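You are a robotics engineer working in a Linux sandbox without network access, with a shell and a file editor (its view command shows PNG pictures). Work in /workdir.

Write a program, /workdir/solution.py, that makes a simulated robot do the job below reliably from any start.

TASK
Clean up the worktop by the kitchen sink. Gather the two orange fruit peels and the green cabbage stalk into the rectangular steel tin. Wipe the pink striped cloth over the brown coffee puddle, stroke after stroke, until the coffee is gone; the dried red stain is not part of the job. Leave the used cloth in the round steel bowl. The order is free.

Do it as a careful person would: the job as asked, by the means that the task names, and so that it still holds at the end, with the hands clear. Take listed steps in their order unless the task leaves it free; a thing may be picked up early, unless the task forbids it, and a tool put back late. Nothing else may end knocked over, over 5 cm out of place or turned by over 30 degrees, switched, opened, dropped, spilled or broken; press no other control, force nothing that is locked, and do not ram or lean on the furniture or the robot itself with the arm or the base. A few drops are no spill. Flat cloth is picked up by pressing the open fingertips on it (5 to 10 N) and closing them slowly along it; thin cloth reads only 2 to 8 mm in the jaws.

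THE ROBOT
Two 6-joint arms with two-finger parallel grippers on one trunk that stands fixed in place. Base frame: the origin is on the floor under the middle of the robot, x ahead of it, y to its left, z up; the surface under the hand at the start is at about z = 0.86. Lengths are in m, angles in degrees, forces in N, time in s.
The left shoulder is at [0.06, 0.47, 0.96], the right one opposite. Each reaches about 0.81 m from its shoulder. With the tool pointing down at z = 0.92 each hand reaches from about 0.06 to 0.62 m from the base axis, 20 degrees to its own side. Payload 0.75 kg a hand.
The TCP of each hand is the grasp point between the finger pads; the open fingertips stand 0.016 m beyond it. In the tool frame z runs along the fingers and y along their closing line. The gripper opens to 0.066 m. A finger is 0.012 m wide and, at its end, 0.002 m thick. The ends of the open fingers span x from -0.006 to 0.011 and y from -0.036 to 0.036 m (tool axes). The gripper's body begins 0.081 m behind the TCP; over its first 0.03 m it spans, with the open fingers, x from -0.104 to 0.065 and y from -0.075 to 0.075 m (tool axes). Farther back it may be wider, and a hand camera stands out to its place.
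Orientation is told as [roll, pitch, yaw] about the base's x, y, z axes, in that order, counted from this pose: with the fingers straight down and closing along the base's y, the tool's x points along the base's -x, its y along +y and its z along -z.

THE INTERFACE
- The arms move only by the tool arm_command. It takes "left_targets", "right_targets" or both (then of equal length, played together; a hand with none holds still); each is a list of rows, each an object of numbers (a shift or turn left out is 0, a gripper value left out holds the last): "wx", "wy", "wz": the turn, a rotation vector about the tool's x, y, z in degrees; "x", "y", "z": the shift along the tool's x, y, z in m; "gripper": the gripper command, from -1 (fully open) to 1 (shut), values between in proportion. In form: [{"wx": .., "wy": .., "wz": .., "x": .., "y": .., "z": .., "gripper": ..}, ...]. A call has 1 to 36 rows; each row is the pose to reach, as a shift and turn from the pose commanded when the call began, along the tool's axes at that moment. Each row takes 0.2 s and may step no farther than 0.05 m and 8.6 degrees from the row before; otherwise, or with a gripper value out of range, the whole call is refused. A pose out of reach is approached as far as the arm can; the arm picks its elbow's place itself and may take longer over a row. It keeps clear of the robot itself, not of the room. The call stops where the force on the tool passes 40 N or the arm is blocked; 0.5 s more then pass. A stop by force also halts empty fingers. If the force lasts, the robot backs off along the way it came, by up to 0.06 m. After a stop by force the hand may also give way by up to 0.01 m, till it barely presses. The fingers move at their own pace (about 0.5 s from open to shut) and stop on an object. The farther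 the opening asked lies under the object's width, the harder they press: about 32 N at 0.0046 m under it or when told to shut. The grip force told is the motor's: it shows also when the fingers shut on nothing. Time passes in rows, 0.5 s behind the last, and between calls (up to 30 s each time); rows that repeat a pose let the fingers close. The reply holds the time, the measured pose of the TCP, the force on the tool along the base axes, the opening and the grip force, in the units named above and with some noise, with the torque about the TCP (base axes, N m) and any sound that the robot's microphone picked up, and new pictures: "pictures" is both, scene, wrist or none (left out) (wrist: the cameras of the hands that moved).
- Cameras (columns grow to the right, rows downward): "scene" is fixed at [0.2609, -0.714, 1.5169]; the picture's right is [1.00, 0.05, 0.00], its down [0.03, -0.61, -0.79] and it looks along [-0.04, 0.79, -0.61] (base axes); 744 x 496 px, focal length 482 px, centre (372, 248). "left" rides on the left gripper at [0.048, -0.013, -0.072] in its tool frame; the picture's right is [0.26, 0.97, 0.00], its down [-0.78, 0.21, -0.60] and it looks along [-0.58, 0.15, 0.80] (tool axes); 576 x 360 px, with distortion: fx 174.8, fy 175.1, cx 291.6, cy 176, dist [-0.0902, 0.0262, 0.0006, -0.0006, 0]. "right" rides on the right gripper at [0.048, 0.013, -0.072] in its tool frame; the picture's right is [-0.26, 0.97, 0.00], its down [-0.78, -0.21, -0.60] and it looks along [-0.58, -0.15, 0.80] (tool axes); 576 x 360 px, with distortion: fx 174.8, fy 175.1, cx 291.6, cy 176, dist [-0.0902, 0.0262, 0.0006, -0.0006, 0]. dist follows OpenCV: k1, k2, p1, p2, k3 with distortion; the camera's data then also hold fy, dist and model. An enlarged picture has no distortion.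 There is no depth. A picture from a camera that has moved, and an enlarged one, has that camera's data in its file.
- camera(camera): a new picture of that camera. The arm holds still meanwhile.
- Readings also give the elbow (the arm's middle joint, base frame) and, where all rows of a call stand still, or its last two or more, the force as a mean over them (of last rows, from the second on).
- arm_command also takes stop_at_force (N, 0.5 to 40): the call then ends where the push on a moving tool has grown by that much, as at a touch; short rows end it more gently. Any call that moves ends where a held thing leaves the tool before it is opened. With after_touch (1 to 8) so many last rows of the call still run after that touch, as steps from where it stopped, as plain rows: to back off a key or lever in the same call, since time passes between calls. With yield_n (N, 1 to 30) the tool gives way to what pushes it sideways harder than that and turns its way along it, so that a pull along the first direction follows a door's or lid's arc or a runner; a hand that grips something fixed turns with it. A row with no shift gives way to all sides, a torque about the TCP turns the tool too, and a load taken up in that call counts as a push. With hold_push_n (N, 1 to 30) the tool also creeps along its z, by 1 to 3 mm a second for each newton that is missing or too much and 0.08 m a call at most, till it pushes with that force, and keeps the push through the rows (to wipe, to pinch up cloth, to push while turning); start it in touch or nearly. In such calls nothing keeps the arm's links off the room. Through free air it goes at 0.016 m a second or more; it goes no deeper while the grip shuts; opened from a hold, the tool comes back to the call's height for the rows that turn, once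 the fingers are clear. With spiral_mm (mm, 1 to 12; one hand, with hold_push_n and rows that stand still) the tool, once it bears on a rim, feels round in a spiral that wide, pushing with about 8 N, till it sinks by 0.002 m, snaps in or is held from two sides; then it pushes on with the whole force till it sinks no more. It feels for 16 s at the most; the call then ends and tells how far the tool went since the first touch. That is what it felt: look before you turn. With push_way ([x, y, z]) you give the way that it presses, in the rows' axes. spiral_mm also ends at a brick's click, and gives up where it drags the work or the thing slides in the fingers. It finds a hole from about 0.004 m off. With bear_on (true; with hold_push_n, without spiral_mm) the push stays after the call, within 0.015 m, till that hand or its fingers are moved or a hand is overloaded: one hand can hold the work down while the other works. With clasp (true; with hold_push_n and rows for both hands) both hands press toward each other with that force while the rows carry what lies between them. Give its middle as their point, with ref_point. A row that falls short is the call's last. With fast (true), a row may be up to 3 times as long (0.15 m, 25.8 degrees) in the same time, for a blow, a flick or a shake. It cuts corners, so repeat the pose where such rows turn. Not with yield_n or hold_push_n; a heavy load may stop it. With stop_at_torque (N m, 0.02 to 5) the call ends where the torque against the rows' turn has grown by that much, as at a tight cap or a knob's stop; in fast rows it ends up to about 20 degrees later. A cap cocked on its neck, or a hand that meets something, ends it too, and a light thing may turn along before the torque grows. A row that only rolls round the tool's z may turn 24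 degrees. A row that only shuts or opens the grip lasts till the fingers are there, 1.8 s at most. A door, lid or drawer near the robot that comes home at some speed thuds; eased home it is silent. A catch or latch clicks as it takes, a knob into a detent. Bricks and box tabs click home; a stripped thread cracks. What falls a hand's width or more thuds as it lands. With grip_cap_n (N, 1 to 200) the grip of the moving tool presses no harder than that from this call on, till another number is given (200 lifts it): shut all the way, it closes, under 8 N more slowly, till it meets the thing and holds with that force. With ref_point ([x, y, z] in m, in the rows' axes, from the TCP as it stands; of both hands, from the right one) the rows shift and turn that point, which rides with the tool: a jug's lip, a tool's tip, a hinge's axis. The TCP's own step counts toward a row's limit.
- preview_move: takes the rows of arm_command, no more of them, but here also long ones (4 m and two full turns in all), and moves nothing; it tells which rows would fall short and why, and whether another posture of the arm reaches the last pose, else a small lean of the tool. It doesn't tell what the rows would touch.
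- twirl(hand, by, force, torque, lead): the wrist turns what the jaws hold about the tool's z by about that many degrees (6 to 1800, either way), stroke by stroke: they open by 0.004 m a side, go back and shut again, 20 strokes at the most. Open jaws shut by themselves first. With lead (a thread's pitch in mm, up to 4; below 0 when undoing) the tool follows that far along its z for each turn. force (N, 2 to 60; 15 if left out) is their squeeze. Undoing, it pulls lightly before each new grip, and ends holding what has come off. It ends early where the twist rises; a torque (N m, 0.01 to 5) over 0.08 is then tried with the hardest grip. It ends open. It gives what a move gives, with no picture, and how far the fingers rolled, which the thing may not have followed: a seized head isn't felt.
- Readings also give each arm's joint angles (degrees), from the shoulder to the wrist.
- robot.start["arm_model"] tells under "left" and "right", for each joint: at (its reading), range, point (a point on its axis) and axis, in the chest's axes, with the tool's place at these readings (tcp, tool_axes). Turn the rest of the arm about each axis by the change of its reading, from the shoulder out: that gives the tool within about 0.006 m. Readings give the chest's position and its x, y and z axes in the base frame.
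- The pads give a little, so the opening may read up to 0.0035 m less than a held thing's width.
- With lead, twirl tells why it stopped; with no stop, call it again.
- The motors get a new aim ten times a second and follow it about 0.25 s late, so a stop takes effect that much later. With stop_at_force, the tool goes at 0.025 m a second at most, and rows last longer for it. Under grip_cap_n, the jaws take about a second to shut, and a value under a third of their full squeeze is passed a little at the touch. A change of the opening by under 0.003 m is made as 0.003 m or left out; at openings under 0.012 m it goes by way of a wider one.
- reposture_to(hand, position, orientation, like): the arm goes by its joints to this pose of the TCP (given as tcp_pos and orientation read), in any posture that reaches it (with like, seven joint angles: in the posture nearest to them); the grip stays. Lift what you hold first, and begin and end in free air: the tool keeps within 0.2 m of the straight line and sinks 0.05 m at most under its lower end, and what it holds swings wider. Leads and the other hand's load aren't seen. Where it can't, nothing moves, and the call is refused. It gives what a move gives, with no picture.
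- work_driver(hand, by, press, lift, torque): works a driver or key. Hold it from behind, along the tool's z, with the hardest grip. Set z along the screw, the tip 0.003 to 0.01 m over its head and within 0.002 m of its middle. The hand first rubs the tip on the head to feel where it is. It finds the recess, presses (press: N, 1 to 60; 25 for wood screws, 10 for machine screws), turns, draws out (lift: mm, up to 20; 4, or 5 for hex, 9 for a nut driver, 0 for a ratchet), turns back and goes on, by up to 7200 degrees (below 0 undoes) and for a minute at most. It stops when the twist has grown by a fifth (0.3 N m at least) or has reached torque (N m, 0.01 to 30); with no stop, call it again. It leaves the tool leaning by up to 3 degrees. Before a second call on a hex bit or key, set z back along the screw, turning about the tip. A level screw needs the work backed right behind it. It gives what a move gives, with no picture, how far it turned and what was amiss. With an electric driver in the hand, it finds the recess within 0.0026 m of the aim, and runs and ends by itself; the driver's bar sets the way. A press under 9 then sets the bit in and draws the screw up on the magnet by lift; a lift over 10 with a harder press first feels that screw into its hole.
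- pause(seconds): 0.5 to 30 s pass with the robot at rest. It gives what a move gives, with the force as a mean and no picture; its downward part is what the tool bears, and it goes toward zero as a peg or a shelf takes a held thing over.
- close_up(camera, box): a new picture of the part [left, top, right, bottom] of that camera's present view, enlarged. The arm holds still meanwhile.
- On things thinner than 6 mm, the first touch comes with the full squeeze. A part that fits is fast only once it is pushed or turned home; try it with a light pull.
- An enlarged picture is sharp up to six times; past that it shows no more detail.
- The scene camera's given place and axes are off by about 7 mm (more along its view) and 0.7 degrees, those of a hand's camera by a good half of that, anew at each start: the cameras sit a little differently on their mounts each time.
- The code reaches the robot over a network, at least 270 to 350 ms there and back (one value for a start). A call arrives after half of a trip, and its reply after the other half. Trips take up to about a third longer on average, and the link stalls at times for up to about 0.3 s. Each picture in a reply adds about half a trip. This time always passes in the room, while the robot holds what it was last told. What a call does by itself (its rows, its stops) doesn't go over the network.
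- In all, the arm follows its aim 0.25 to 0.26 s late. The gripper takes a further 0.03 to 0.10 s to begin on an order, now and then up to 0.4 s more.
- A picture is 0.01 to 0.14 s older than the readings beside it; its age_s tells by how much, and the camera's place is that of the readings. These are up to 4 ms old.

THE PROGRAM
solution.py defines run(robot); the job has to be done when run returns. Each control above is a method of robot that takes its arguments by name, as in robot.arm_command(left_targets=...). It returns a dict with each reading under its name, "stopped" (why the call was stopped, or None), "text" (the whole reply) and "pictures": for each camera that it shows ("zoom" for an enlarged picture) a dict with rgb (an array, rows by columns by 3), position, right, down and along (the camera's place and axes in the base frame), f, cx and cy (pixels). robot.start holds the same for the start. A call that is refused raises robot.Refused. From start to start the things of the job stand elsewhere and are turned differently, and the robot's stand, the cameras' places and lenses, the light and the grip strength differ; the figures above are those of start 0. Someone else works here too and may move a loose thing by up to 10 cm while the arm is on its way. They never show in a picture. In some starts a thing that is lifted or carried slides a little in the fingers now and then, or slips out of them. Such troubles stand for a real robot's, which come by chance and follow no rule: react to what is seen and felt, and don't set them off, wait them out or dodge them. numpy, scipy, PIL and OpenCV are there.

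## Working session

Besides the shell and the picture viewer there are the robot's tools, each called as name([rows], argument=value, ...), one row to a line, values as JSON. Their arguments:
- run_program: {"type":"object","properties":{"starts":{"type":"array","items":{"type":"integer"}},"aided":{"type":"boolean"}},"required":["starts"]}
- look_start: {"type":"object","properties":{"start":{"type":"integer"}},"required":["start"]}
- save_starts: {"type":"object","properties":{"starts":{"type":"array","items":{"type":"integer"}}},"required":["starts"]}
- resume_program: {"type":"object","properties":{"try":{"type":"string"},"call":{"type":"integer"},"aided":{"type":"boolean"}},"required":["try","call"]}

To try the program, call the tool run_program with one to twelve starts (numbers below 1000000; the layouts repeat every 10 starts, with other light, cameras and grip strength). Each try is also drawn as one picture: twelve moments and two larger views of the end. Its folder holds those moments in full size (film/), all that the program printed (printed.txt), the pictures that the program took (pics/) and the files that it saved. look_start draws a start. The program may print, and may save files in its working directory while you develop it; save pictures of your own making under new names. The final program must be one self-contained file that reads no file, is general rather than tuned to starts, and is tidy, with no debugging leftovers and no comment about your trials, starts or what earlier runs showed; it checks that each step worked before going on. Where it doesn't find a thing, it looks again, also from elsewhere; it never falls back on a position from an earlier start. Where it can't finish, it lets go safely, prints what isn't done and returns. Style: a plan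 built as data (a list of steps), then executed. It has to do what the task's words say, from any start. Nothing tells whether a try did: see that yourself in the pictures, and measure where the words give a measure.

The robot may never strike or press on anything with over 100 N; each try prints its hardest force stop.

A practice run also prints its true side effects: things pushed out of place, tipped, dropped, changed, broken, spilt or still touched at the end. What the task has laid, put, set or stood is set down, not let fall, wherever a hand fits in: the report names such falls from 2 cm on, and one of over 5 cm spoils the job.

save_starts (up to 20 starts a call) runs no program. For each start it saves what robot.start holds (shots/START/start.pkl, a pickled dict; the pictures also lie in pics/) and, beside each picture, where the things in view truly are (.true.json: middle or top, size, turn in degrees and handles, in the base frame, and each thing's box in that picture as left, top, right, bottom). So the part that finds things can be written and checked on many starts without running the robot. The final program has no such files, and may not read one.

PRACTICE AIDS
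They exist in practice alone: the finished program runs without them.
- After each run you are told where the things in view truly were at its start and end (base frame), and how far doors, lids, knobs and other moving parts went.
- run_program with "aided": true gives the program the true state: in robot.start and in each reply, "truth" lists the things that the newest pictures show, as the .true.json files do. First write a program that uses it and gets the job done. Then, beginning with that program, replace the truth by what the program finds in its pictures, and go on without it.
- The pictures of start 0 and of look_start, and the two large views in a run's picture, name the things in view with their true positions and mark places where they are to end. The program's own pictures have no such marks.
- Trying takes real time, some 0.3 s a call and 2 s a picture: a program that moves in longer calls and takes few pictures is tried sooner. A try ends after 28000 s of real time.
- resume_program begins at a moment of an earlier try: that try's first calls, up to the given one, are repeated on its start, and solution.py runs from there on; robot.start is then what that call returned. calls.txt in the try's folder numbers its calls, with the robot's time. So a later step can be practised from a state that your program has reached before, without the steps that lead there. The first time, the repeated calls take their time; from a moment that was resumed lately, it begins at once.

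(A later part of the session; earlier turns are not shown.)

run_program(starts=[48,44,42,43], aided=true)

```text
start 48: the program ran to its end; ended at 193 s after 89 calls; force stops 0; side effects: none; picture: runs/014_start48/film.png
truly, at the start (base frame, m): fruit peel middle [0.229, 0.049, 0.867], turned -90.0 degrees; steel loaf tin middle [0.304, 0.197, 0.89], turned 77.0 degrees; cabbage stalk middle [0.29, 0.066, 0.867], turned 15.0 degrees; fruit peel middle [0.376, 0.033, 0.867], turned 173.0 degrees; dish cloth middle [0.303, -0.253, 0.861], its own corners [[0.229, -0.173, 0.861], [0.224, -0.322, 0.862], [0.374, -0.33, 0.861], [0.378, -0.18, 0.862]], 100% lying open; scrap bowl middle [0.29, -0.08, 0.88], turned -90.0 degrees; UV steriliser start button middle [0.424, 0.11, 1.175], slid to -0.0 (shut 0.0, open 0.002); food waste dryer start button middle [0.418, -0.28, 1.03], slid to -0.0 (shut 0.0, open 0.002); steriliser door middle [0.416, 0.226, 1.009], turned to 0.0 degrees (shut 0.0, open 100.0); food waste dryer lid middle [0.548, -0.22, 1.124], turned to -0.0 degrees (shut 0.0, open 95.0); food waste dryer middle [0.55, -0.22, 0.97], turned -90.0 degrees; UV steriliser middle [0.565, 0.23, 1.035], turned -90.0 degrees
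truly, at the end (base frame, m): fruit peel middle [0.269, 0.202, 0.871], turned -98.0 degrees; steel loaf tin middle [0.304, 0.197, 0.89], turned 77.0 degrees; cabbage stalk middle [0.325, 0.195, 0.871], turned 73.0 degrees; fruit peel middle [0.3, 0.197, 0.879], turned -107.0 degrees; dish cloth middle [0.303, -0.253, 0.861], its own corners [[0.229, -0.173, 0.861], [0.224, -0.322, 0.862], [0.374, -0.33, 0.861], [0.378, -0.18, 0.862]], 100% lying open; scrap bowl middle [0.29, -0.08, 0.88], turned -90.0 degrees; steriliser door middle [0.416, 0.226, 1.009], turned to 0.0 degrees (shut 0.0, open 100.0); food waste dryer start button middle [0.418, -0.28, 1.03], slid to -0.0 (shut 0.0, open 0.002); UV steriliser start button middle [0.424, 0.11, 1.175], slid to -0.0 (shut 0.0, open 0.002); UV steriliser middle [0.565, 0.23, 1.035], turned -90.0 degrees; cutlery drawer middle [0.411, 0.311, 0.718], slid to 0.0 (shut 0.0, open 0.39); food waste dryer lid middle [0.548, -0.22, 1.124], turned to -0.0 degrees (shut 0.0, open 95.0); dial middle [0.38, 0.53, 0.908], turned to 0.0 degrees (shut 0.0, open 355.0); kitchen timer middle [0.38, 0.53, 0.877], turned -90.0 degrees; pepper mill middle [0.5, 0.5, 0.95], turned -90.0 degrees; food waste dryer middle [0.55, -0.22, 0.97], turned -90.0 degrees
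truly, parts that move: UV steriliser start button slides from 0 (shut) to 2 (open) mm: -0 at the start, -0 to -0 on the way, -0 at the end; food waste dryer start button slides from 0 (shut) to 2 (open) mm: -0 at the start, -0 to -0 on the way, -0 at the end; steriliser door turns from 0 (shut) to 100 (open) degrees: 0 at the start, 0 to 0 on the way, 0 at the end; food waste dryer lid turns from 0 (shut) to 95 (open) degrees: -0 at the start, -0 to -0 on the way, -0 at the end; dishwasher program dial turns from 0 (shut) to 240 (open) degrees: 0 at the start, 0 to 0 on the way, 0 at the end; dial turns from 0 (shut) to 355 (open) degrees: 0 at the start, 0 to 0 on the way, 0 at the end; cutlery drawer slides from 0 (shut) to 390 (open) mm: 0 at the start, 0 to 0 on the way, 0 at the end
All done.
cpu 19 s

start 44: the program ran to its end; ended at 181 s after 87 calls; force stops 0; side effects: none; picture: runs/014_start44/film.png
truly, at the start (base frame, m): fruit peel middle [0.27, 0.118, 0.867], turned -103.0 degrees; steel loaf tin middle [0.351, 0.287, 0.89], turned 119.0 degrees; cabbage stalk middle [0.334, 0.104, 0.867], turned -90.0 degrees; fruit peel middle [0.42, 0.122, 0.867], turned -114.0 degrees; dish cloth middle [0.353, -0.203, 0.861], its own corners [[0.279, -0.123, 0.861], [0.274, -0.272, 0.862], [0.424, -0.28, 0.861], [0.428, -0.13, 0.862]], 100% lying open; scrap bowl middle [0.337, -0.038, 0.88], turned 179.0 degrees; UV steriliser start button middle [0.474, 0.16, 1.175], slid to -0.0 (shut 0.0, open 0.002); food waste dryer start button middle [0.468, -0.23, 1.03], slid to -0.0 (shut 0.0, open 0.002); steriliser door middle [0.466, 0.276, 1.009], turned to 0.0 degrees (shut 0.0, open 100.0); food waste dryer lid middle [0.598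, -0.17, 1.124], turned to -0.0 degrees (shut 0.0, open 95.0); food waste dryer middle [0.6, -0.17, 0.97], turned -90.0 degrees; dishwasher program dial middle [0.256, -0.098, 0.737], turned to 0.0 degrees (shut 0.0, open 240.0); UV steriliser middle [0.615, 0.28, 1.035], turned -90.0 degrees
truly, at the end (base frame, m): fruit peel middle [0.315, 0.263, 0.871], turned -60.0 degrees; steel loaf tin middle [0.35, 0.286, 0.89], turned 119.0 degrees; cabbage stalk middle [0.375, 0.298, 0.871], turned -81.0 degrees; fruit peel middle [0.345, 0.287, 0.871], turned 115.0 degrees; dish cloth middle [0.353, -0.203, 0.861], its own corners [[0.279, -0.123, 0.861], [0.274, -0.272, 0.862], [0.424, -0.28, 0.861], [0.428, -0.13, 0.862]], 100% lying open; scrap bowl middle [0.337, -0.038, 0.88], turned 179.0 degrees; steriliser door middle [0.466, 0.276, 1.009], turned to 0.0 degrees (shut 0.0, open 100.0); UV steriliser start button middle [0.474, 0.16, 1.175], slid to -0.0 (shut 0.0, open 0.002); food waste dryer start button middle [0.468, -0.23, 1.03], slid to -0.0 (shut 0.0, open 0.002); UV steriliser middle [0.615, 0.28, 1.035], turned -90.0 degrees; cutlery drawer middle [0.461, 0.361, 0.718], slid to 0.0 (shut 0.0, open 0.39); dial middle [0.43, 0.58, 0.908], turned to 0.0 degrees (shut 0.0, open 355.0); kitchen timer middle [0.43, 0.58, 0.877], turned -90.0 degrees; pepper mill middle [0.55, 0.55, 0.95], turned -90.0 degrees; food waste dryer lid middle [0.598, -0.17, 1.124], turned to -0.0 degrees (shut 0.0, open 95.0); drying bucket middle [0.6, -0.17, 1.04], turned -90.0 degrees
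truly, parts that move: UV steriliser start button slides from 0 (shut) to 2 (open) mm: -0 at the start, -0 to -0 on the way, -0 at the end; food waste dryer start button slides from 0 (shut) to 2 (open) mm: -0 at the start, -0 to -0 on the way, -0 at the end; steriliser door turns from 0 (shut) to 100 (open) degrees: 0 at the start, 0 to 0 on the way, 0 at the end; food waste dryer lid turns from 0 (shut) to 95 (open) degrees: -0 at the start, -0 to -0 on the way, -0 at the end; dishwasher program dial turns from 0 (shut) to 240 (open) degrees: 0 at the start, 0 to 0 on the way, 0 at the end; dial turns from 0 (shut) to 355 (open) degrees: 0 at the start, 0 to 0 on the way, 0 at the end; cutlery drawer slides from 0 (shut) to 390 (open) mm: 0 at the start, 0 to 0 on the way, 0 at the end; utensil drawer slides from 0 (shut) to 390 (open) mm: 0 at the start, 0 to 0 on the way, 0 at the end
All done.
cpu 13 s

start 42: the program ran to its end; ended at 191 s after 92 calls; force stops 0; side effects: none; picture: runs/014_start42/film.png
truly, at the start (base frame, m): fruit peel middle [0.279, 0.099, 0.867], turned -90.0 degrees; steel loaf tin middle [0.341, 0.222, 0.89], turned -86.0 degrees; cabbage stalk middle [0.334, 0.104, 0.867], turned -90.0 degrees; fruit peel middle [0.402, 0.091, 0.867], turned 30.0 degrees; dish cloth middle [0.353, -0.203, 0.861], its own corners [[0.279, -0.123, 0.861], [0.274, -0.272, 0.862], [0.424, -0.28, 0.861], [0.428, -0.13, 0.862]], 100% lying open; scrap bowl middle [0.34, -0.03, 0.88], turned -90.0 degrees; food waste dryer start button middle [0.468, -0.23, 1.03], slid to -0.0 (shut 0.0, open 0.002); UV steriliser start button middle [0.473, 0.16, 1.175], slid to -0.0 (shut 0.0, open 0.002); steriliser door middle [0.466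, 0.276, 1.009], turned to 0.0 degrees (shut 0.0, open 100.0); food waste dryer lid middle [0.598, -0.17, 1.124], turned to -0.0 degrees (shut 0.0, open 95.0); food waste dryer middle [0.6, -0.17, 0.97], turned -90.0 degrees; dishwasher program dial middle [0.256, -0.098, 0.737], turned to 0.0 degrees (shut 0.0, open 240.0); UV steriliser middle [0.615, 0.28, 1.035], turned -90.0 degrees
truly, at the end (base frame, m): fruit peel middle [0.299, 0.215, 0.871], turned -82.0 degrees; steel loaf tin middle [0.341, 0.222, 0.89], turned -86.0 degrees; cabbage stalk middle [0.369, 0.22, 0.871], turned -89.0 degrees; fruit peel middle [0.337, 0.219, 0.871], turned -90.0 degrees; dish cloth middle [0.353, -0.203, 0.861], its own corners [[0.279, -0.123, 0.861], [0.274, -0.272, 0.862], [0.424, -0.28, 0.861], [0.428, -0.13, 0.862]], 100% lying open; scrap bowl middle [0.34, -0.03, 0.88], turned -90.0 degrees; steriliser door middle [0.466, 0.276, 1.009], turned to 0.0 degrees (shut 0.0, open 100.0); UV steriliser start button middle [0.473, 0.16, 1.175], slid to -0.0 (shut 0.0, open 0.002); food waste dryer start button middle [0.468, -0.23, 1.03], slid to -0.0 (shut 0.0, open 0.002); UV steriliser middle [0.615, 0.28, 1.035], turned -90.0 degrees; cutlery drawer middle [0.461, 0.361, 0.718], slid to 0.0 (shut 0.0, open 0.39); food waste dryer lid middle [0.598, -0.17, 1.124], turned to -0.0 degrees (shut 0.0, open 95.0); dishwasher program dial middle [0.256, -0.098, 0.737], turned to 0.0 degrees (shut 0.0, open 240.0); drying bucket middle [0.6, -0.17, 1.04], turned -90.0 degrees; food waste dryer middle [0.6, -0.17, 0.97], turned -90.0 degrees
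truly, parts that move: food waste dryer start button slides from 0 (shut) to 2 (open) mm: -0 at the start, -0 to -0 on the way, -0 at the end; UV steriliser start button slides from 0 (shut) to 2 (open) mm: -0 at the start, -0 to -0 on the way, -0 at the end; steriliser door turns from 0 (shut) to 100 (open) degrees: 0 at the start, 0 to 0 on the way, 0 at the end; food waste dryer lid turns from 0 (shut) to 95 (open) degrees: -0 at the start, -0 to -0 on the way, -0 at the end; dishwasher program dial turns from 0 (shut) to 240 (open) degrees: 0 at the start, 0 to 0 on the way, 0 at the end; cutlery drawer slides from 0 (shut) to 390 (open) mm: 0 at the start, 0 to 0 on the way, 0 at the end; utensil drawer slides from 0 (shut) to 390 (open) mm: 0 at the start, 0 to 0 on the way, 0 at the end
All done.
cpu 13 s

start 43: the program ran to its end; ended at 189 s after 93 calls; force stops 0; side effects: none; picture: runs/014_start43/film.png
truly, at the start (base frame, m): fruit peel middle [0.326, 0.056, 0.867], turned 122.0 degrees; steel loaf tin middle [0.398, 0.211, 0.89], turned -33.0 degrees; cabbage stalk middle [0.384, 0.054, 0.867], turned -90.0 degrees; fruit peel middle [0.458, 0.062, 0.867], turned -85.0 degrees; dish cloth middle [0.403, -0.253, 0.861], its own corners [[0.329, -0.173, 0.861], [0.324, -0.322, 0.862], [0.474, -0.33, 0.861], [0.478, -0.18, 0.862]], 100% lying open; scrap bowl middle [0.421, -0.086, 0.88], turned 2.0 degrees; food waste dryer start button middle [0.518, -0.28, 1.03], slid to -0.0 (shut 0.0, open 0.002); UV steriliser start button middle [0.523, 0.11, 1.175], slid to -0.0 (shut 0.0, open 0.002); steriliser door middle [0.516, 0.226, 1.009], turned to 0.0 degrees (shut 0.0, open 100.0); food waste dryer lid middle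 [0.648, -0.22, 1.124], turned to -0.0 degrees (shut 0.0, open 95.0); dishwasher program dial middle [0.306, -0.148, 0.737], turned to 0.0 degrees (shut 0.0, open 240.0); food waste dryer middle [0.65, -0.22, 0.97], turned -90.0 degrees; UV steriliser middle [0.665, 0.23, 1.035], turned -90.0 degrees
truly, at the end (base frame, m): fruit peel middle [0.379, 0.182, 0.871], turned 149.0 degrees; steel loaf tin middle [0.398, 0.211, 0.89], turned -34.0 degrees; cabbage stalk middle [0.384, 0.182, 0.885], turned -23.0 degrees; fruit peel middle [0.41, 0.223, 0.871], turned -35.0 degrees; dish cloth middle [0.403, -0.253, 0.861], its own corners [[0.329, -0.173, 0.861], [0.324, -0.322, 0.862], [0.474, -0.33, 0.861], [0.478, -0.18, 0.862]], 100% lying open; scrap bowl middle [0.421, -0.086, 0.88], turned 2.0 degrees; steriliser door middle [0.516, 0.226, 1.009], turned to 0.0 degrees (shut 0.0, open 100.0); UV steriliser start button middle [0.523, 0.11, 1.175], slid to -0.0 (shut 0.0, open 0.002); cutlery drawer middle [0.511, 0.311, 0.718], slid to 0.0 (shut 0.0, open 0.39); UV steriliser middle [0.665, 0.23, 1.035], turned -90.0 degrees; food waste dryer start button middle [0.518, -0.28, 1.03], slid to -0.0 (shut 0.0, open 0.002); dial middle [0.48, 0.53, 0.908], turned to 0.0 degrees (shut 0.0, open 355.0); kitchen timer middle [0.48, 0.53, 0.877], turned -90.0 degrees; pepper mill middle [0.6, 0.5, 0.95], turned -90.0 degrees; gas hob front left knob middle [0.415, 0.625, 0.88], turned to 0.0 degrees (shut 0.0, open 160.0); food waste dryer lid middle [0.648, -0.22, 1.124], turned to -0.0 degrees (shut 0.0, open 95.0)
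truly, parts that move: food waste dryer start button slides from 0 (shut) to 2 (open) mm: -0 at the start, -0 to -0 on the way, -0 at the end; UV steriliser start button slides from 0 (shut) to 2 (open) mm: -0 at the start, -0 to -0 on the way, -0 at the end; steriliser door turns from 0 (shut) to 100 (open) degrees: 0 at the start, 0 to 0 on the way, 0 at the end; food waste dryer lid turns from 0 (shut) to 95 (open) degrees: -0 at the start, -0 to -0 on the way, -0 at the end; dishwasher program dial turns from 0 (shut) to 240 (open) degrees: 0 at the start, 0 to 0 on the way, 0 at the end; dishwasher start button slides from 0 (shut) to 2 (open) mm: -0 at the start, -0 to -0 on the way, -0 at the end; dial turns from 0 (shut) to 355 (open) degrees: 0 at the start, 0 to 0 on the way, 0 at the end; cutlery drawer slides from 0 (shut) to 390 (open) mm: 0 at the start, 0 to 0 on the way, 0 at the end
All done.
cpu 18 s
```

```bash
cd /workdir && ls && wc -l src/*.py && cat dev/build.sh
```

```text
dev
pics
runs
shots
solution.py
src
start0
   59 src/10_geometry.py
   37 src/15_kin.py
  177 src/20_view.py
  271 src/30_find.py
  238 src/40_room.py
  182 src/50_arm.py
  398 src/60_job.py
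   43 src/90_run.py
 1405 total
#!/bin/sh
cd /workdir
if [ "$1" = final ]; then cat src/*.py > solution.py; else cat src/*.py $@ dev/debug.py > solution.py; fi
python -m pyflakes solution.py 2>/dev/null; python -c "import ast;ast.parse(open('solution.py').read())"
```

```bash
cd /workdir && cat src/10_geometry.py src/15_kin.py src/20_view.py src/30_find.py
```

```text
"""Cleans the worktop: scraps into the tin, coffee wiped up, cloth into the bowl.

The left hand gathers the scraps and the right hand works the cloth. Each hand finds its
things with its own camera, just before it acts, and checks what came of each act.
"""
from copy import copy
from dataclasses import dataclass, replace
from functools import lru_cache
from itertools import product
from typing import Callable

import cv2
import numpy as np
from scipy.ndimage import map_coordinates
from scipy.optimize import minimize
from scipy.spatial.transform import Rotation

# Sizes of the things and of the hand, in metres.
TOP = 0.86                                   # nominal height of the worktop
SCRAP = np.array([0.058, 0.031, 0.014])      # length, width, height
TIN = np.array([0.160, 0.075, 0.060])
BOWL_RADIUS, BOWL_HEIGHT = 0.078, 0.041
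CLOTH_SIDE = 0.15
TIP = 0.016                                  # from the TCP to the fingertips
OPEN = 0.066
CARRY = TOP + 0.125                          # the TCP's height on its way, well above the rims

UP = np.array([0.0, 0.0, 1.0])
FINGERS_DOWN = np.diag([-1.0, 1.0, -1.0])


# ---------------------------------------------------------------- geometry

def turn(axes, angles):
    return Rotation.from_euler(axes, angles, degrees=True).as_matrix()


@lru_cache(maxsize=4096)
def hand_turn(yaw, lean, roll):
    """Tool axes for a yaw, a lean about the closing line and a roll across it (degrees)."""
    return turn('ZYX', [yaw, lean, roll]) @ FINGERS_DOWN


def heading(angle):
    return np.array([np.cos(np.radians(angle)), np.sin(np.radians(angle))])


def wrap(angle, period=360.0):
    return (angle + period / 2) % period - period / 2


def at(xy, z):
    return np.array([xy[0], xy[1], z])


def norm(v):
    return float(np.linalg.norm(v))


class Chain:
    """The arm's joints, from the model that the robot gives at the start."""

    def __init__(self, model, chest, chest_axes):
        self.used = [k for k, axis in enumerate(model['axis']) if norm(axis) > 0.5]
        chest_axes = np.array(chest_axes).T
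        self.rest = np.radians(model['at'])[self.used]
        self.range = np.radians(model['range'])[self.used]
        self.axes = np.array(model['axis'])[self.used] @ chest_axes.T
        self.points = np.array(model['point'])[self.used] @ chest_axes.T + chest
        self.tcp = chest_axes @ model['tcp'] + chest
        self.tool = chest_axes @ np.array(model['tool_axes']).T

    def forward(self, joints):
        """The TCP, the tool's axes and the Jacobian at these joint angles (radians)."""
        steps = Rotation.from_rotvec(self.axes * (joints - self.rest)[:, None]).as_matrix()
        turned, shift, axes, points = np.eye(3), np.zeros(3), [], []
        for step, axis, point in zip(steps, self.axes, self.points):
            axes.append(turned @ axis)
            points.append(turned @ point + shift)
            turned = turned @ step
            shift = points[-1] - turned @ point
        tcp = turned @ self.tcp + shift
        return tcp, turned @ self.tool, np.vstack([np.cross(axes, tcp - np.array(points)).T, np.array(axes).T])

    def solve(self, position, tool, joints):
        """Joint angles for a pose, found from the given ones on; None if it is out of reach."""
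        for _ in range(25):
            tcp, axes, jacobian = self.forward(joints)
            miss = np.r_[position - tcp, Rotation.from_matrix(tool @ axes.T).as_rotvec()]
            if norm(miss) < 1e-4:
                return joints
            step = jacobian.T @ np.linalg.solve(jacobian @ jacobian.T + 1e-5 * np.eye(6), miss)
            joints = joints + step * min(1.0, 0.4 / np.abs(step).max())
        return None


# ---------------------------------------------------------------- pictures

@dataclass
class Map:
    """A picture laid onto a level plane: rows run along x, columns along y."""
    rgb: np.ndarray
    seen: np.ndarray
    corner: np.ndarray
    step: float

    def to_xy(self, cells):
        return self.corner + np.asarray(cells) * self.step

    def to_cells(self, xy):
        return (np.asarray(xy) - self.corner) / self.step

    def grid(self):
        return self.to_xy(np.moveaxis(np.indices(self.seen.shape), 0, -1))


class View:
    """A hand camera's picture, with the fingers masked."""

    def __init__(self, picture, tcp, tool, gap):
        self.picture, self.rgb = picture, picture['rgb']
        self.tcp, self.tool = tcp, tool
        self.eye = np.array(picture['position'])
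        self.axes = np.array([picture[k] for k in ('right', 'down', 'along')]).T
        self.white = np.array([160.0, 160.0, 160.0])
        self.clear = self.past_fingers(gap, margin=0.005)

    def as_from(self, tcp, tool):
        """The same picture, taken to have been made with the hand there."""
        other, swing = copy(self), tool @ self.tool.T
        other.tcp, other.tool = tcp, tool
        other.axes, other.eye = swing @ self.axes, tcp + swing @ (self.eye - self.tcp)
        return other

    def project(self, points):
        """Pixels of points in the base frame; those behind the lens land far outside."""
        c = (np.asarray(points) - self.eye) @ self.axes
        depth = np.maximum(c[..., 2], 1e-3)
        x, y = np.clip(c[..., 0] / depth, -4, 4), np.clip(c[..., 1] / depth, -4, 4)
        k1, k2, p1, p2, k3 = self.picture.get('dist', np.zeros(5))
        r = x * x + y * y
        radial = 1 + r * (k1 + r * (k2 + r * k3))
        u = x * radial + 2 * p1 * x * y + p2 * (r + 2 * x * x)
        v = y * radial + p1 * (r + 2 * y * y) + 2 * p2 * x * y
        p = self.picture
        return np.stack([p['f'] * u + p['cx'], p.get('fy', p['f']) * v + p['cy']], -1)

    def past_fingers(self, gap, margin):
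        """The pixels that the fingers leave free: all but the dark ones near their outline."""
        near = np.zeros(self.rgb.shape[:2], np.uint8)
        for side in (-1, 1):
            outline = finger_points(gap, side, margin)
            pixels = self.project(self.tcp + outline @ self.tool.T).clip(-3000, 3000)
            cv2.fillConvexPoly(near, cv2.convexHull(pixels.astype(np.int32)), 1)
        dark = cv2.blur(self.rgb.max(2), (3, 3)) < 75
        fingers = cv2.morphologyEx((dark & (near > 0)).astype(np.uint8), cv2.MORPH_CLOSE, np.ones((9, 9)))
        return cv2.dilate(fingers, np.ones((5, 5))) == 0

    def sample(self, points):
        """The colours at a grid of points in the base frame, and which of them are in sight."""
        pixels = self.project(points).clip(-9, 3000).astype(np.float32)
        rgb = cv2.remap(self.rgb.astype(np.float32), pixels, None, cv2.INTER_LINEAR,
                        borderMode=cv2.BORDER_REPLICATE)
        seen = cv2.remap(self.clear.astype(np.uint8), pixels, None, cv2.INTER_NEAREST) > 0
        return (rgb + 1) / self.white, seen

    def map(self, z, low, high, step=0.001):
        low = np.asarray(low, float)
        shape = np.ceil((np.asarray(high) - low) / step).astype(int)
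        xy = low + np.moveaxis(np.indices(shape), 0, -1) * step
        return Map(*self.sample(np.dstack([xy, np.full(shape, z)])), low, step)

    def balance(self, z, low, high):
        """Takes the bare worktop within these bounds as white."""
        top = self.map(z, low, high, 0.004)
        rgb = top.rgb[top.seen] * self.white
        rgb = rgb[(rgb.min(1) > 0.7 * rgb.max(1)) & (rgb.min(1) > 50)]
        if len(rgb) > 50:
            rgb = rgb[rgb.sum(1) >= np.percentile(rgb.sum(1), 30)]
            self.white = np.median(rgb / rgb.mean(1, keepdims=True), 0) * np.median(rgb)


def finger_points(gap, side, margin=0.0):
    """Points along the edges of one finger, in the tool frame."""
    points = []
    for rise in np.linspace(-margin, 0.088, 12):
        part = np.clip(rise / 0.063, 0, 1)
        across = (-0.006 - 0.024 * part - margin, 0.010 + 0.017 * part + margin)
        outward = (0.006 * part - margin, 0.003 + 0.025 * part + margin)
        points += [(x, side * (gap / 2 + y), TIP - rise) for x in across for y in outward]
    return np.array(points)


TIP_STEP = 0.0004
TIP_GRID = np.moveaxis(np.mgrid[-0.02:0.03:TIP_STEP, -0.06:0.06:TIP_STEP, TIP:1][..., 0], 0, -1)


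def fingertip_map(view):
    """The picture's brightness, laid onto the plane of the fingertips."""
    return view.sample(view.tcp + TIP_GRID @ view.tool.T)[0].max(2)


def camera_shift(view, brightness):
    """How far the camera sits off its given place, in the tool frame, judged by the corners
    of the open fingertips in a fingertip map. None if they don't stand out."""
    reach = 22
    x, y = np.mgrid[-reach:reach + 1, -reach:reach + 1]
    inward = np.minimum(-y, (0.42 * y - x) / 1.08)
    wedge = (np.tanh(inward) * (np.abs(inward) < 7)).astype(np.float32)
    wedge /= np.where(wedge > 0, wedge[wedge > 0].sum(), -wedge[wedge < 0].sum())
    dark = np.clip((0.7 - brightness) / 0.3, 0, 1).astype(np.float32)
    corners = []
    for side in (-1, 1):
        match = cv2.filter2D(dark, -1, wedge[:, ::-side]) * (TIP_GRID[..., 1] * side > 0.018)
        corners.append(TIP_GRID[np.unravel_index(match.argmax(), match.shape)])
        if match.max() < 0.6:
            return None
    across, eye = corners[1] - corners[0], view.tool.T @ (view.eye - view.tcp)
    shift = (0.008, 0, TIP) - (np.mean(corners, 0) - eye) * OPEN / across[1] - eye
    return shift if abs(across[0]) < 0.0025 and norm(shift) < 0.018 else None


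def straight_edges(view):
    """The straight edges in a picture: the normals of their planes of sight, and their lengths."""
    p, scale = view.picture, 1.3
    height, width = view.rgb.shape[:2]
    lens = np.array([[p['f'], 0, p['cx']], [0, p.get('fy', p['f']), p['cy']], [0, 0, 1]])
    size = int(width * scale * 1.04), int(height * scale * 1.1)
    flat = np.array([[p['f'] * scale, 0, size[0] / 2], [0, p['f'] * scale, size[1] / 2], [0, 0, 1]])
    lookup = cv2.initUndistortRectifyMap(lens, np.array(p['dist']), None, flat, size, cv2.CV_32FC1)
    grey = cv2.cvtColor(view.rgb, cv2.COLOR_RGB2GRAY)
    grey = cv2.GaussianBlur(cv2.remap(grey, *lookup, cv2.INTER_CUBIC, borderMode=cv2.BORDER_REPLICATE), (0, 0), 1.0)
    cloth = cv2.dilate(is_pink(cv2.blur(view.rgb, (3, 3)) / view.white).astype(np.uint8), np.ones((9, 9)))
    usable = cv2.remap((view.clear & (cloth == 0)).astype(np.uint8), *lookup, cv2.INTER_NEAREST)
    usable = cv2.erode(usable, np.ones((3, 3)), borderValue=0)
    found = cv2.createLineSegmentDetector(cv2.LSD_REFINE_STD, 1.0, 0.9).detect(
        (255 * (grey / 255.0) ** 0.7).astype(np.uint8))[0]
    ends = np.zeros((0, 2, 2)) if found is None else found.reshape(-1, 2, 2)
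    length = np.linalg.norm(ends[:, 0] - ends[:, 1], axis=1)
    middle = np.clip(ends.mean(1), 0, np.array(size) - 1).astype(int)
    keep = (length > 18) & (usable[middle[:, 1], middle[:, 0]] > 0)
    rays = np.dstack([ends[keep], np.ones((keep.sum(), 2))]) @ np.linalg.inv(flat).T
    normals = np.cross(rays[:, 0], rays[:, 1])
    return normals / np.linalg.norm(normals, axis=1, keepdims=True) @ view.axes.T, length[keep]


def squaring_turn(view, spread=0.044):
    """The small turn (about spread radians) that sets the kitchen's edges square and upright."""
    normals, length = straight_edges(view)
    prior = np.eye(3) / spread ** 2

    def votes(turns, width):
        miss = np.abs(Rotation.from_rotvec(turns).as_matrix() @ normals.T).min(1)
        return np.exp(-(miss / width) ** 2) @ np.minimum(length, 120) - 15 * np.sum(turns @ prior * turns, 1)

    def refine(guess):
        for slack in (2, 2, 2, 1, 1, 1, 1, 1):
            turned = normals @ Rotation.from_rotvec(guess).as_matrix().T
            axis = np.abs(turned).argmin(1)
            miss = turned[np.arange(len(turned)), axis]
            slope = np.cross(turned, np.eye(3)[axis])
            sigma = slack * (0.003 + 0.25 / length)
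            weight = 1 / sigma ** 2 / (1 + (miss / (1.5 * sigma)) ** 2) ** 2
            guess = guess - np.linalg.solve((slope.T * weight) @ slope + prior,
                                            slope.T @ (weight * miss) + prior @ guess)
        return guess

    trials = np.array(list(product(np.linspace(-3, 3, 21), repeat=3))) * spread
    leading = trials[np.argsort(-votes(trials, max(0.008, 0.3 * spread)))[:40]]
    refined = np.array([refine(guess) for guess in leading])
    return refined[np.argmax(votes(refined, 0.009))]


# ---------------------------------------------------------------- finding things
# Colours are told relative to the bare worktop, which counts as (1, 1, 1).

def is_pink(rgb):
    r, g, b = np.moveaxis(rgb, -1, 0)
    return (r > 1.2 * g) & (b > 0.93 * g) & (b > 0.42 * r) & (r > 0.3)


def is_mint(rgb):
    r, g, b = np.moveaxis(rgb, -1, 0)
    return (g > 1.1 * r) & (b > 0.86 * g) & (b < 1.01 * g) & (g > 0.4)


def is_peel(rgb):
    r, g, b = np.moveaxis(rgb, -1, 0)
    return (b < 0.86 * g) & (b < 0.78 * r) & (g < 0.96 * r) & (g > 0.5 * r) & (r > 0.5)


def is_stalk(rgb):
    r, g, b = np.moveaxis(rgb, -1, 0)
    return (b < 0.85 * g) & (g > 0.96 * r) & (g > 0.35)


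def is_coffee(rgb):
    r, g, b = np.moveaxis(rgb, -1, 0)
    return (b < 0.8 * g) & (g < 0.84 * r) & (r > 0.25) & (r < 0.85)


def is_worktop(rgb):
    return (rgb.min(-1) > 0.8 * rgb.max(-1)) & (rgb.min(-1) > 0.4)


SCRAP_COLOURS = {'peel': is_peel, 'stalk': is_stalk}


@dataclass
class Thing:
    xy: np.ndarray
    yaw: float = 0.0        # of its long axis
    score: float = 1.0
    kind: str = ''

    def local(self, xy):
        return (np.asarray(xy)[..., :2] - self.xy) @ np.array([heading(self.yaw), heading(self.yaw + 90)]).T

    def place(self, uv):
        return self.xy + np.asarray(uv) @ np.array([heading(self.yaw), heading(self.yaw + 90)])


def patches(mask, step, least, bridge=0.0):
    """The connected parts of a mask that cover at least so many square metres, largest first."""
    mask = cv2.morphologyEx(mask.astype(np.uint8), cv2.MORPH_OPEN, np.ones((3, 3)))
    if bridge:
        size = int(bridge / step) | 1
        mask = cv2.morphologyEx(mask, cv2.MORPH_CLOSE, cv2.getStructuringElement(cv2.MORPH_ELLIPSE, (size, size)))
    count, labels, stats, _ = cv2.connectedComponentsWithStats(mask)
    areas = stats[:, cv2.CC_STAT_AREA] * step ** 2
    return [labels == k for k in sorted(range(1, count), key=lambda k: -areas[k]) if areas[k] >= least]


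def unshaded(plane):
    """A map's colours relative to the worktop close by, which evens out light and shade."""
    bare = (is_worktop(plane.rgb * 2) & plane.seen).astype(np.float32) + 1e-3
    level = np.clip(plane.rgb.mean(2), 0.3, 1.3).astype(np.float32)
    spread = 0.015 / plane.step
    return plane.rgb * (cv2.GaussianBlur(bare, (0, 0), spread) / cv2.GaussianBlur(level * bare, (0, 0), spread))[..., None]


def silhouette(view, plane, z, footprint, height):
    """What an upright body on the worktop covers on a map at height z, from 0 to 1."""
    points = np.vstack([np.c_[footprint, np.full(len(footprint), h)] for h in (TOP, TOP + height)])
    reach = (view.eye[2] - z) / np.maximum(view.eye[2] - points[:, 2:], 0.01)
    cells = plane.to_cells(view.eye[:2] + (points[:, :2] - view.eye[:2]) * reach)
    cover = np.zeros(plane.seen.shape, np.uint8)
    cv2.fillConvexPoly(cover, cv2.convexHull((cells[:, ::-1] * 16).astype(np.int32)), 255, cv2.LINE_AA, 4)
    return cover / 255.0


def find_door(view):
    """The near right corner of the mint door, which stands out farthest of the appliances."""
    plane = view.map(TOP + 0.008, (0.25, -0.2), (0.7, 0.7), 0.002)
    mint = (is_mint(cv2.blur(plane.rgb, (3, 3))) & plane.seen).astype(np.float32)
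    foot = (np.minimum(mint[3:-4], mint[7:]) * (1 - mint[:-7]) * plane.seen[:-7]).sum(1) * plane.step
    if foot.max() < 0.1:
        return None
    row = int(np.argmax(foot))
    x = plane.to_xy([row, 0])[0]
    y, z = np.meshgrid(plane.grid()[0, :, 1], TOP + np.arange(0.02, 0.26, 0.004))
    rgb, seen = view.sample(np.dstack([np.full_like(y, x), y, z]))
    share = (is_mint(rgb) & seen).sum(0) / np.maximum(seen.sum(0), 12)
    edge = int(np.argmax(share > 0.4))
    if edge < 10 or seen[:, edge - 5].sum() < 12 or share[edge:edge + 15].mean() < 0.5:
        return None
    return np.array([x, y[0, edge]]) if mint[row + 6, :edge - 10].sum() < 10 else None


SCRAP_OUTLINE = np.array([(1, 0.15), (0.35, 1), (-0.35, 1), (-1, 0.15), (-1, -0.15), (-0.35, -1), (0.35, -1),
                          (1, -0.15)]) * SCRAP[:2] / 2 * 0.95


def fit_scrap(view, guess):
    """Fits a scrap's outline to the picture; what is neither scrap nor worktop may be hiding it."""
    z = TOP + SCRAP[2] / 2
    plane = view.map(z, guess.xy - 0.05, guess.xy + 0.05)
    rgb = unshaded(plane)
    own = SCRAP_COLOURS[guess.kind](rgb) & plane.seen
    other = is_worktop(rgb) & (rgb[..., 2] > 0.9 * rgb.max(2)) & plane.seen & ~own
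    evidence = cv2.GaussianBlur(own - 1.0 * other, (0, 0), 1.0)

    def cover(x):
        outline = Thing(guess.xy + x[:2] * 0.001, guess.yaw + 2 * x[2]).place(SCRAP_OUTLINE)
        return silhouette(view, plane, z, outline, SCRAP[2])

    fits = [minimize(lambda x: 0.1 * x[:2] @ x[:2] - np.sum(cover(x) * evidence), np.zeros(3), method='Nelder-Mead',
                     options={'initial_simplex': np.vstack([np.zeros(3), 4 * np.eye(3)]) + [0, 0, swing],
                              'xatol': 0.2, 'fatol': 1.0}) for swing in (-15, 0, 15)]
    x = min(fits, key=lambda fit: fit.fun).x
    body = cover(x)
    return Thing(guess.xy + x[:2] * 0.001, wrap(guess.yaw + 2 * x[2], 180), np.sum(body * evidence) / body.sum(), guess.kind)


def find_scraps(view, low, high, mirrors=()):
    """The scraps within these bounds. mirrors: footprints and heights of steel things to look past."""
    z = TOP + SCRAP[2] / 2
    plane = view.map(z, low, high)
    free = plane.seen.copy()
    for footprint, height in mirrors:
        free &= silhouette(view, plane, z, footprint, height) < 0.5
    rgb, found = cv2.blur(unshaded(plane), (3, 3)), []
    for kind, colour in SCRAP_COLOURS.items():
        for part in patches(colour(rgb) & free, plane.step, 3e-4):
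            points = plane.to_xy(np.argwhere(part))
            if len(points) * plane.step ** 2 > 4.5e-3 or (kind == 'peel' and np.median(rgb[part][:, 0]) < 0.75):
                continue
            for _ in range(2):
                long_axis = np.linalg.eigh(np.cov(points.T))[1][:, 1]
                guess = Thing(points.mean(0), np.degrees(np.arctan2(long_axis[1], long_axis[0])), 0, kind)
                scrap = fit_scrap(view, guess)
                if scrap.score > 0.3:
                    found.append(scrap)
                points = points[np.any(np.abs(scrap.local(points)) > SCRAP[:2] / 2 + 0.006, 1)]
                if len(points) * plane.step ** 2 < 6e-4:
                    break
    return found


def tin_outline():
    """Points on the tin's rim, their normals and the side that each belongs to."""
    long, short = TIN[0] / 2 - 0.0015, TIN[1] / 2 - 0.0015
    rows = [(u, s * short, 0, 1, s > 0) for s in (-1, 1) for u in np.linspace(-1, 1, 24) * (long - 0.012)]
    rows += [(s * long, v, 1, 0, 2 + (s > 0)) for s in (-1, 1) for v in np.linspace(-1, 1, 10) * (short - 0.012)]
    return np.array(rows)


def bowl_outline():
    angles = np.arange(0, 360, 6)
    return np.c_[heading(angles).T * (BOWL_RADIUS - 0.002), heading(angles).T, angles // 90]


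def edge_field(view, z, low, high, step, blur):
    """A map and, for each of its cells, how strongly an edge runs there and which way."""
    plane = view.map(z, low, high, step)
    grey = cv2.GaussianBlur(np.sqrt(plane.rgb.mean(2)), (0, 0), 0.8)
    gx, gy = np.gradient(grey, step)
    tensor = np.dstack([gx * gx, gx * gy, gy * gy]) / (gx * gx + gy * gy + (0.03 / step) ** 2)[..., None]
    soft = is_pink(plane.rgb) | is_peel(plane.rgb) | is_stalk(plane.rgb)
    blind = cv2.dilate((soft | ~plane.seen).astype(np.uint8), np.ones((5, 5))) > 0
    tensor[blind] = (0.3, 0, 0.3)
    return plane, cv2.GaussianBlur(tensor, (0, 0), blur / step)


def edge_weights(normals):
    """Weights on an edge field that reward edges across these normals and fine those along them."""
    x, y = normals.T
    return np.stack([x * x - 0.5 * y * y, 3 * x * y, y * y - 0.5 * x * x], -1)


def search_rim(view, outline, z, low, high, yaws):
    """The best place for a rim with its middle within these bounds."""
    step, pad = 0.002, 46
    plane, edges = edge_field(view, z, np.asarray(low) - pad * step, np.asarray(high) + pad * step, step, 0.002)
    rows, columns = np.array(plane.seen.shape) - 2 * pad
    best = Thing(np.asarray(low), score=-1)
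    for yaw in yaws:
        frame, sides = Thing(np.zeros(2), yaw), np.zeros((4, rows, columns))
        offsets = np.round(frame.place(outline[::2, :2]) / step).astype(int) + pad
        weights = edge_weights(frame.place(outline[::2, 2:4]))
        for (i, j), weight, side in zip(offsets, weights, outline[::2, 4].astype(int)):
            sides[side] += edges[i:i + rows, j:j + columns] @ weight / np.sum(outline[::2, 4] == side)
        score = np.sqrt(sides.clip(0)).mean(0) ** 2
        if score.max() > best.score:
            best = Thing(plane.to_xy(np.add(np.unravel_index(score.argmax(), score.shape), pad)), yaw, score.max())
    return best


def fit_rim(view, outline, z, guess, trust=0.0):
    """Refines a rim's place, allowing for its height being some millimetres off. trust: how much it keeps to the guess."""
    plane, edges = edge_field(view, z, guess.xy - 0.11, guess.xy + 0.11, 0.001, 0.0012)

    def thing(x):
        return Thing(guess.xy + x[:2] * 0.001, guess.yaw + x[2])

    def score(x):
        rim, scale = thing(x), 1 + x[3] * 0.002 / (view.eye[2] - z)
        cells = plane.to_cells(view.eye[:2] + (rim.place(outline[:, :2]) - view.eye[:2]) * scale).T
        sampled = np.stack([map_coordinates(edges[..., k], cells, order=1) for k in range(3)], -1)
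        along = np.sum(sampled * edge_weights(rim.place(outline[:, 2:4]) - rim.xy), 1)
        return np.mean([np.sqrt(max(along[outline[:, 4] == side].mean(), 0)) for side in range(4)]) ** 2

    starts = [np.array([i, j, 0.0, 0.0]) for i, j in product((-6, 0, 6), repeat=2)]
    springs = np.array([trust, trust, 6 * trust, 0.002])
    fits = [minimize(lambda x: springs @ x ** 2 - score(x), start, method='Nelder-Mead',
                     options={'initial_simplex': start + np.vstack([np.zeros(4), 2 * np.eye(4)]),
                              'xatol': 0.1, 'fatol': 1e-3}) for start in starts]
    x = min(fits, key=lambda fit: fit.fun).x
    rim = thing(x)
    rim.score = score(x)
    return rim


def find_tin(view, low, high):
    z = TOP + TIN[2]
    return fit_rim(view, tin_outline(), z, search_rim(view, tin_outline(), z, low, high, range(0, 180, 3)))


def find_bowl(view, low, high):
    z = TOP + BOWL_HEIGHT
    return fit_rim(view, bowl_outline(), z, search_rim(view, bowl_outline(), z, low, high, [0]))


def find_patch(view, colour, low, high, least, bridge=0.0):
    """The points of the largest patch of a colour on the worktop, and how much of its border is out of sight."""
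    plane = view.map(TOP, low, high, 0.002)
    parts = patches(colour(plane.rgb) & plane.seen, plane.step, least, bridge)
    if not parts:
        return None, 1.0
    part = np.pad(parts[0], 2)
    border = cv2.dilate(part.astype(np.uint8), np.ones((5, 5))).astype(bool) & ~part
    return plane.to_xy(np.argwhere(parts[0])), 1 - np.pad(plane.seen, 2)[border].mean()


def find_cloth(view, low, high):
    return find_patch(view, is_pink, low, high, 0.002, bridge=0.024)


def find_coffee(view, low, high):
    return find_patch(view, is_coffee, low, high, 0.0008)


def lies_in_bowl(view, bowl):
    """Whether the cloth is seen within the bowl's rim, and next to none of it outside."""
    plane = view.map(TOP + BOWL_HEIGHT, bowl.xy - 0.15, bowl.xy + 0.15, 0.002)
    pink = is_pink(cv2.blur(plane.rgb, (3, 3))) & plane.seen
    within = np.linalg.norm(plane.grid() - bowl.xy, axis=-1) < BOWL_RADIUS + 0.005
    inside, outside = np.sum(pink & within) * plane.step ** 2, np.sum(pink & ~within) * plane.step ** 2
    return inside > 0.0015 and outside < 0.15 * inside


def coffee_film(view, low, high):
    """The points within these bounds that are still tinted brown; None if too little is in sight."""
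    plane = view.map(TOP, low - 0.04, high + 0.04, 0.002)
    r, g, b = np.moveaxis(np.log(plane.rgb), -1, 0)
    bare = plane.seen & (is_worktop(plane.rgb) | (b < g)) & (r > -1.4)
    bare &= cv2.dilate(is_pink(cv2.blur(plane.rgb, (3, 3))).astype(np.uint8), np.ones((7, 7))) == 0
    inside = np.all((plane.grid() > low) & (plane.grid() < high), -1)
    if bare[inside].mean() < 0.9:
        return None
    weight = cv2.GaussianBlur(bare.astype(np.float32), (0, 0), 3) + 1e-6
    tint = cv2.GaussianBlur((((r + g) / 2 - b) * bare).astype(np.float32), (0, 0), 3) / weight
    tinted = inside & bare & (tint > np.median(tint[bare & ~inside]) + 0.022)
    return plane.to_xy(np.argwhere(sum(patches(tinted, plane.step, 1.5e-4), np.zeros(tinted.shape))))
```

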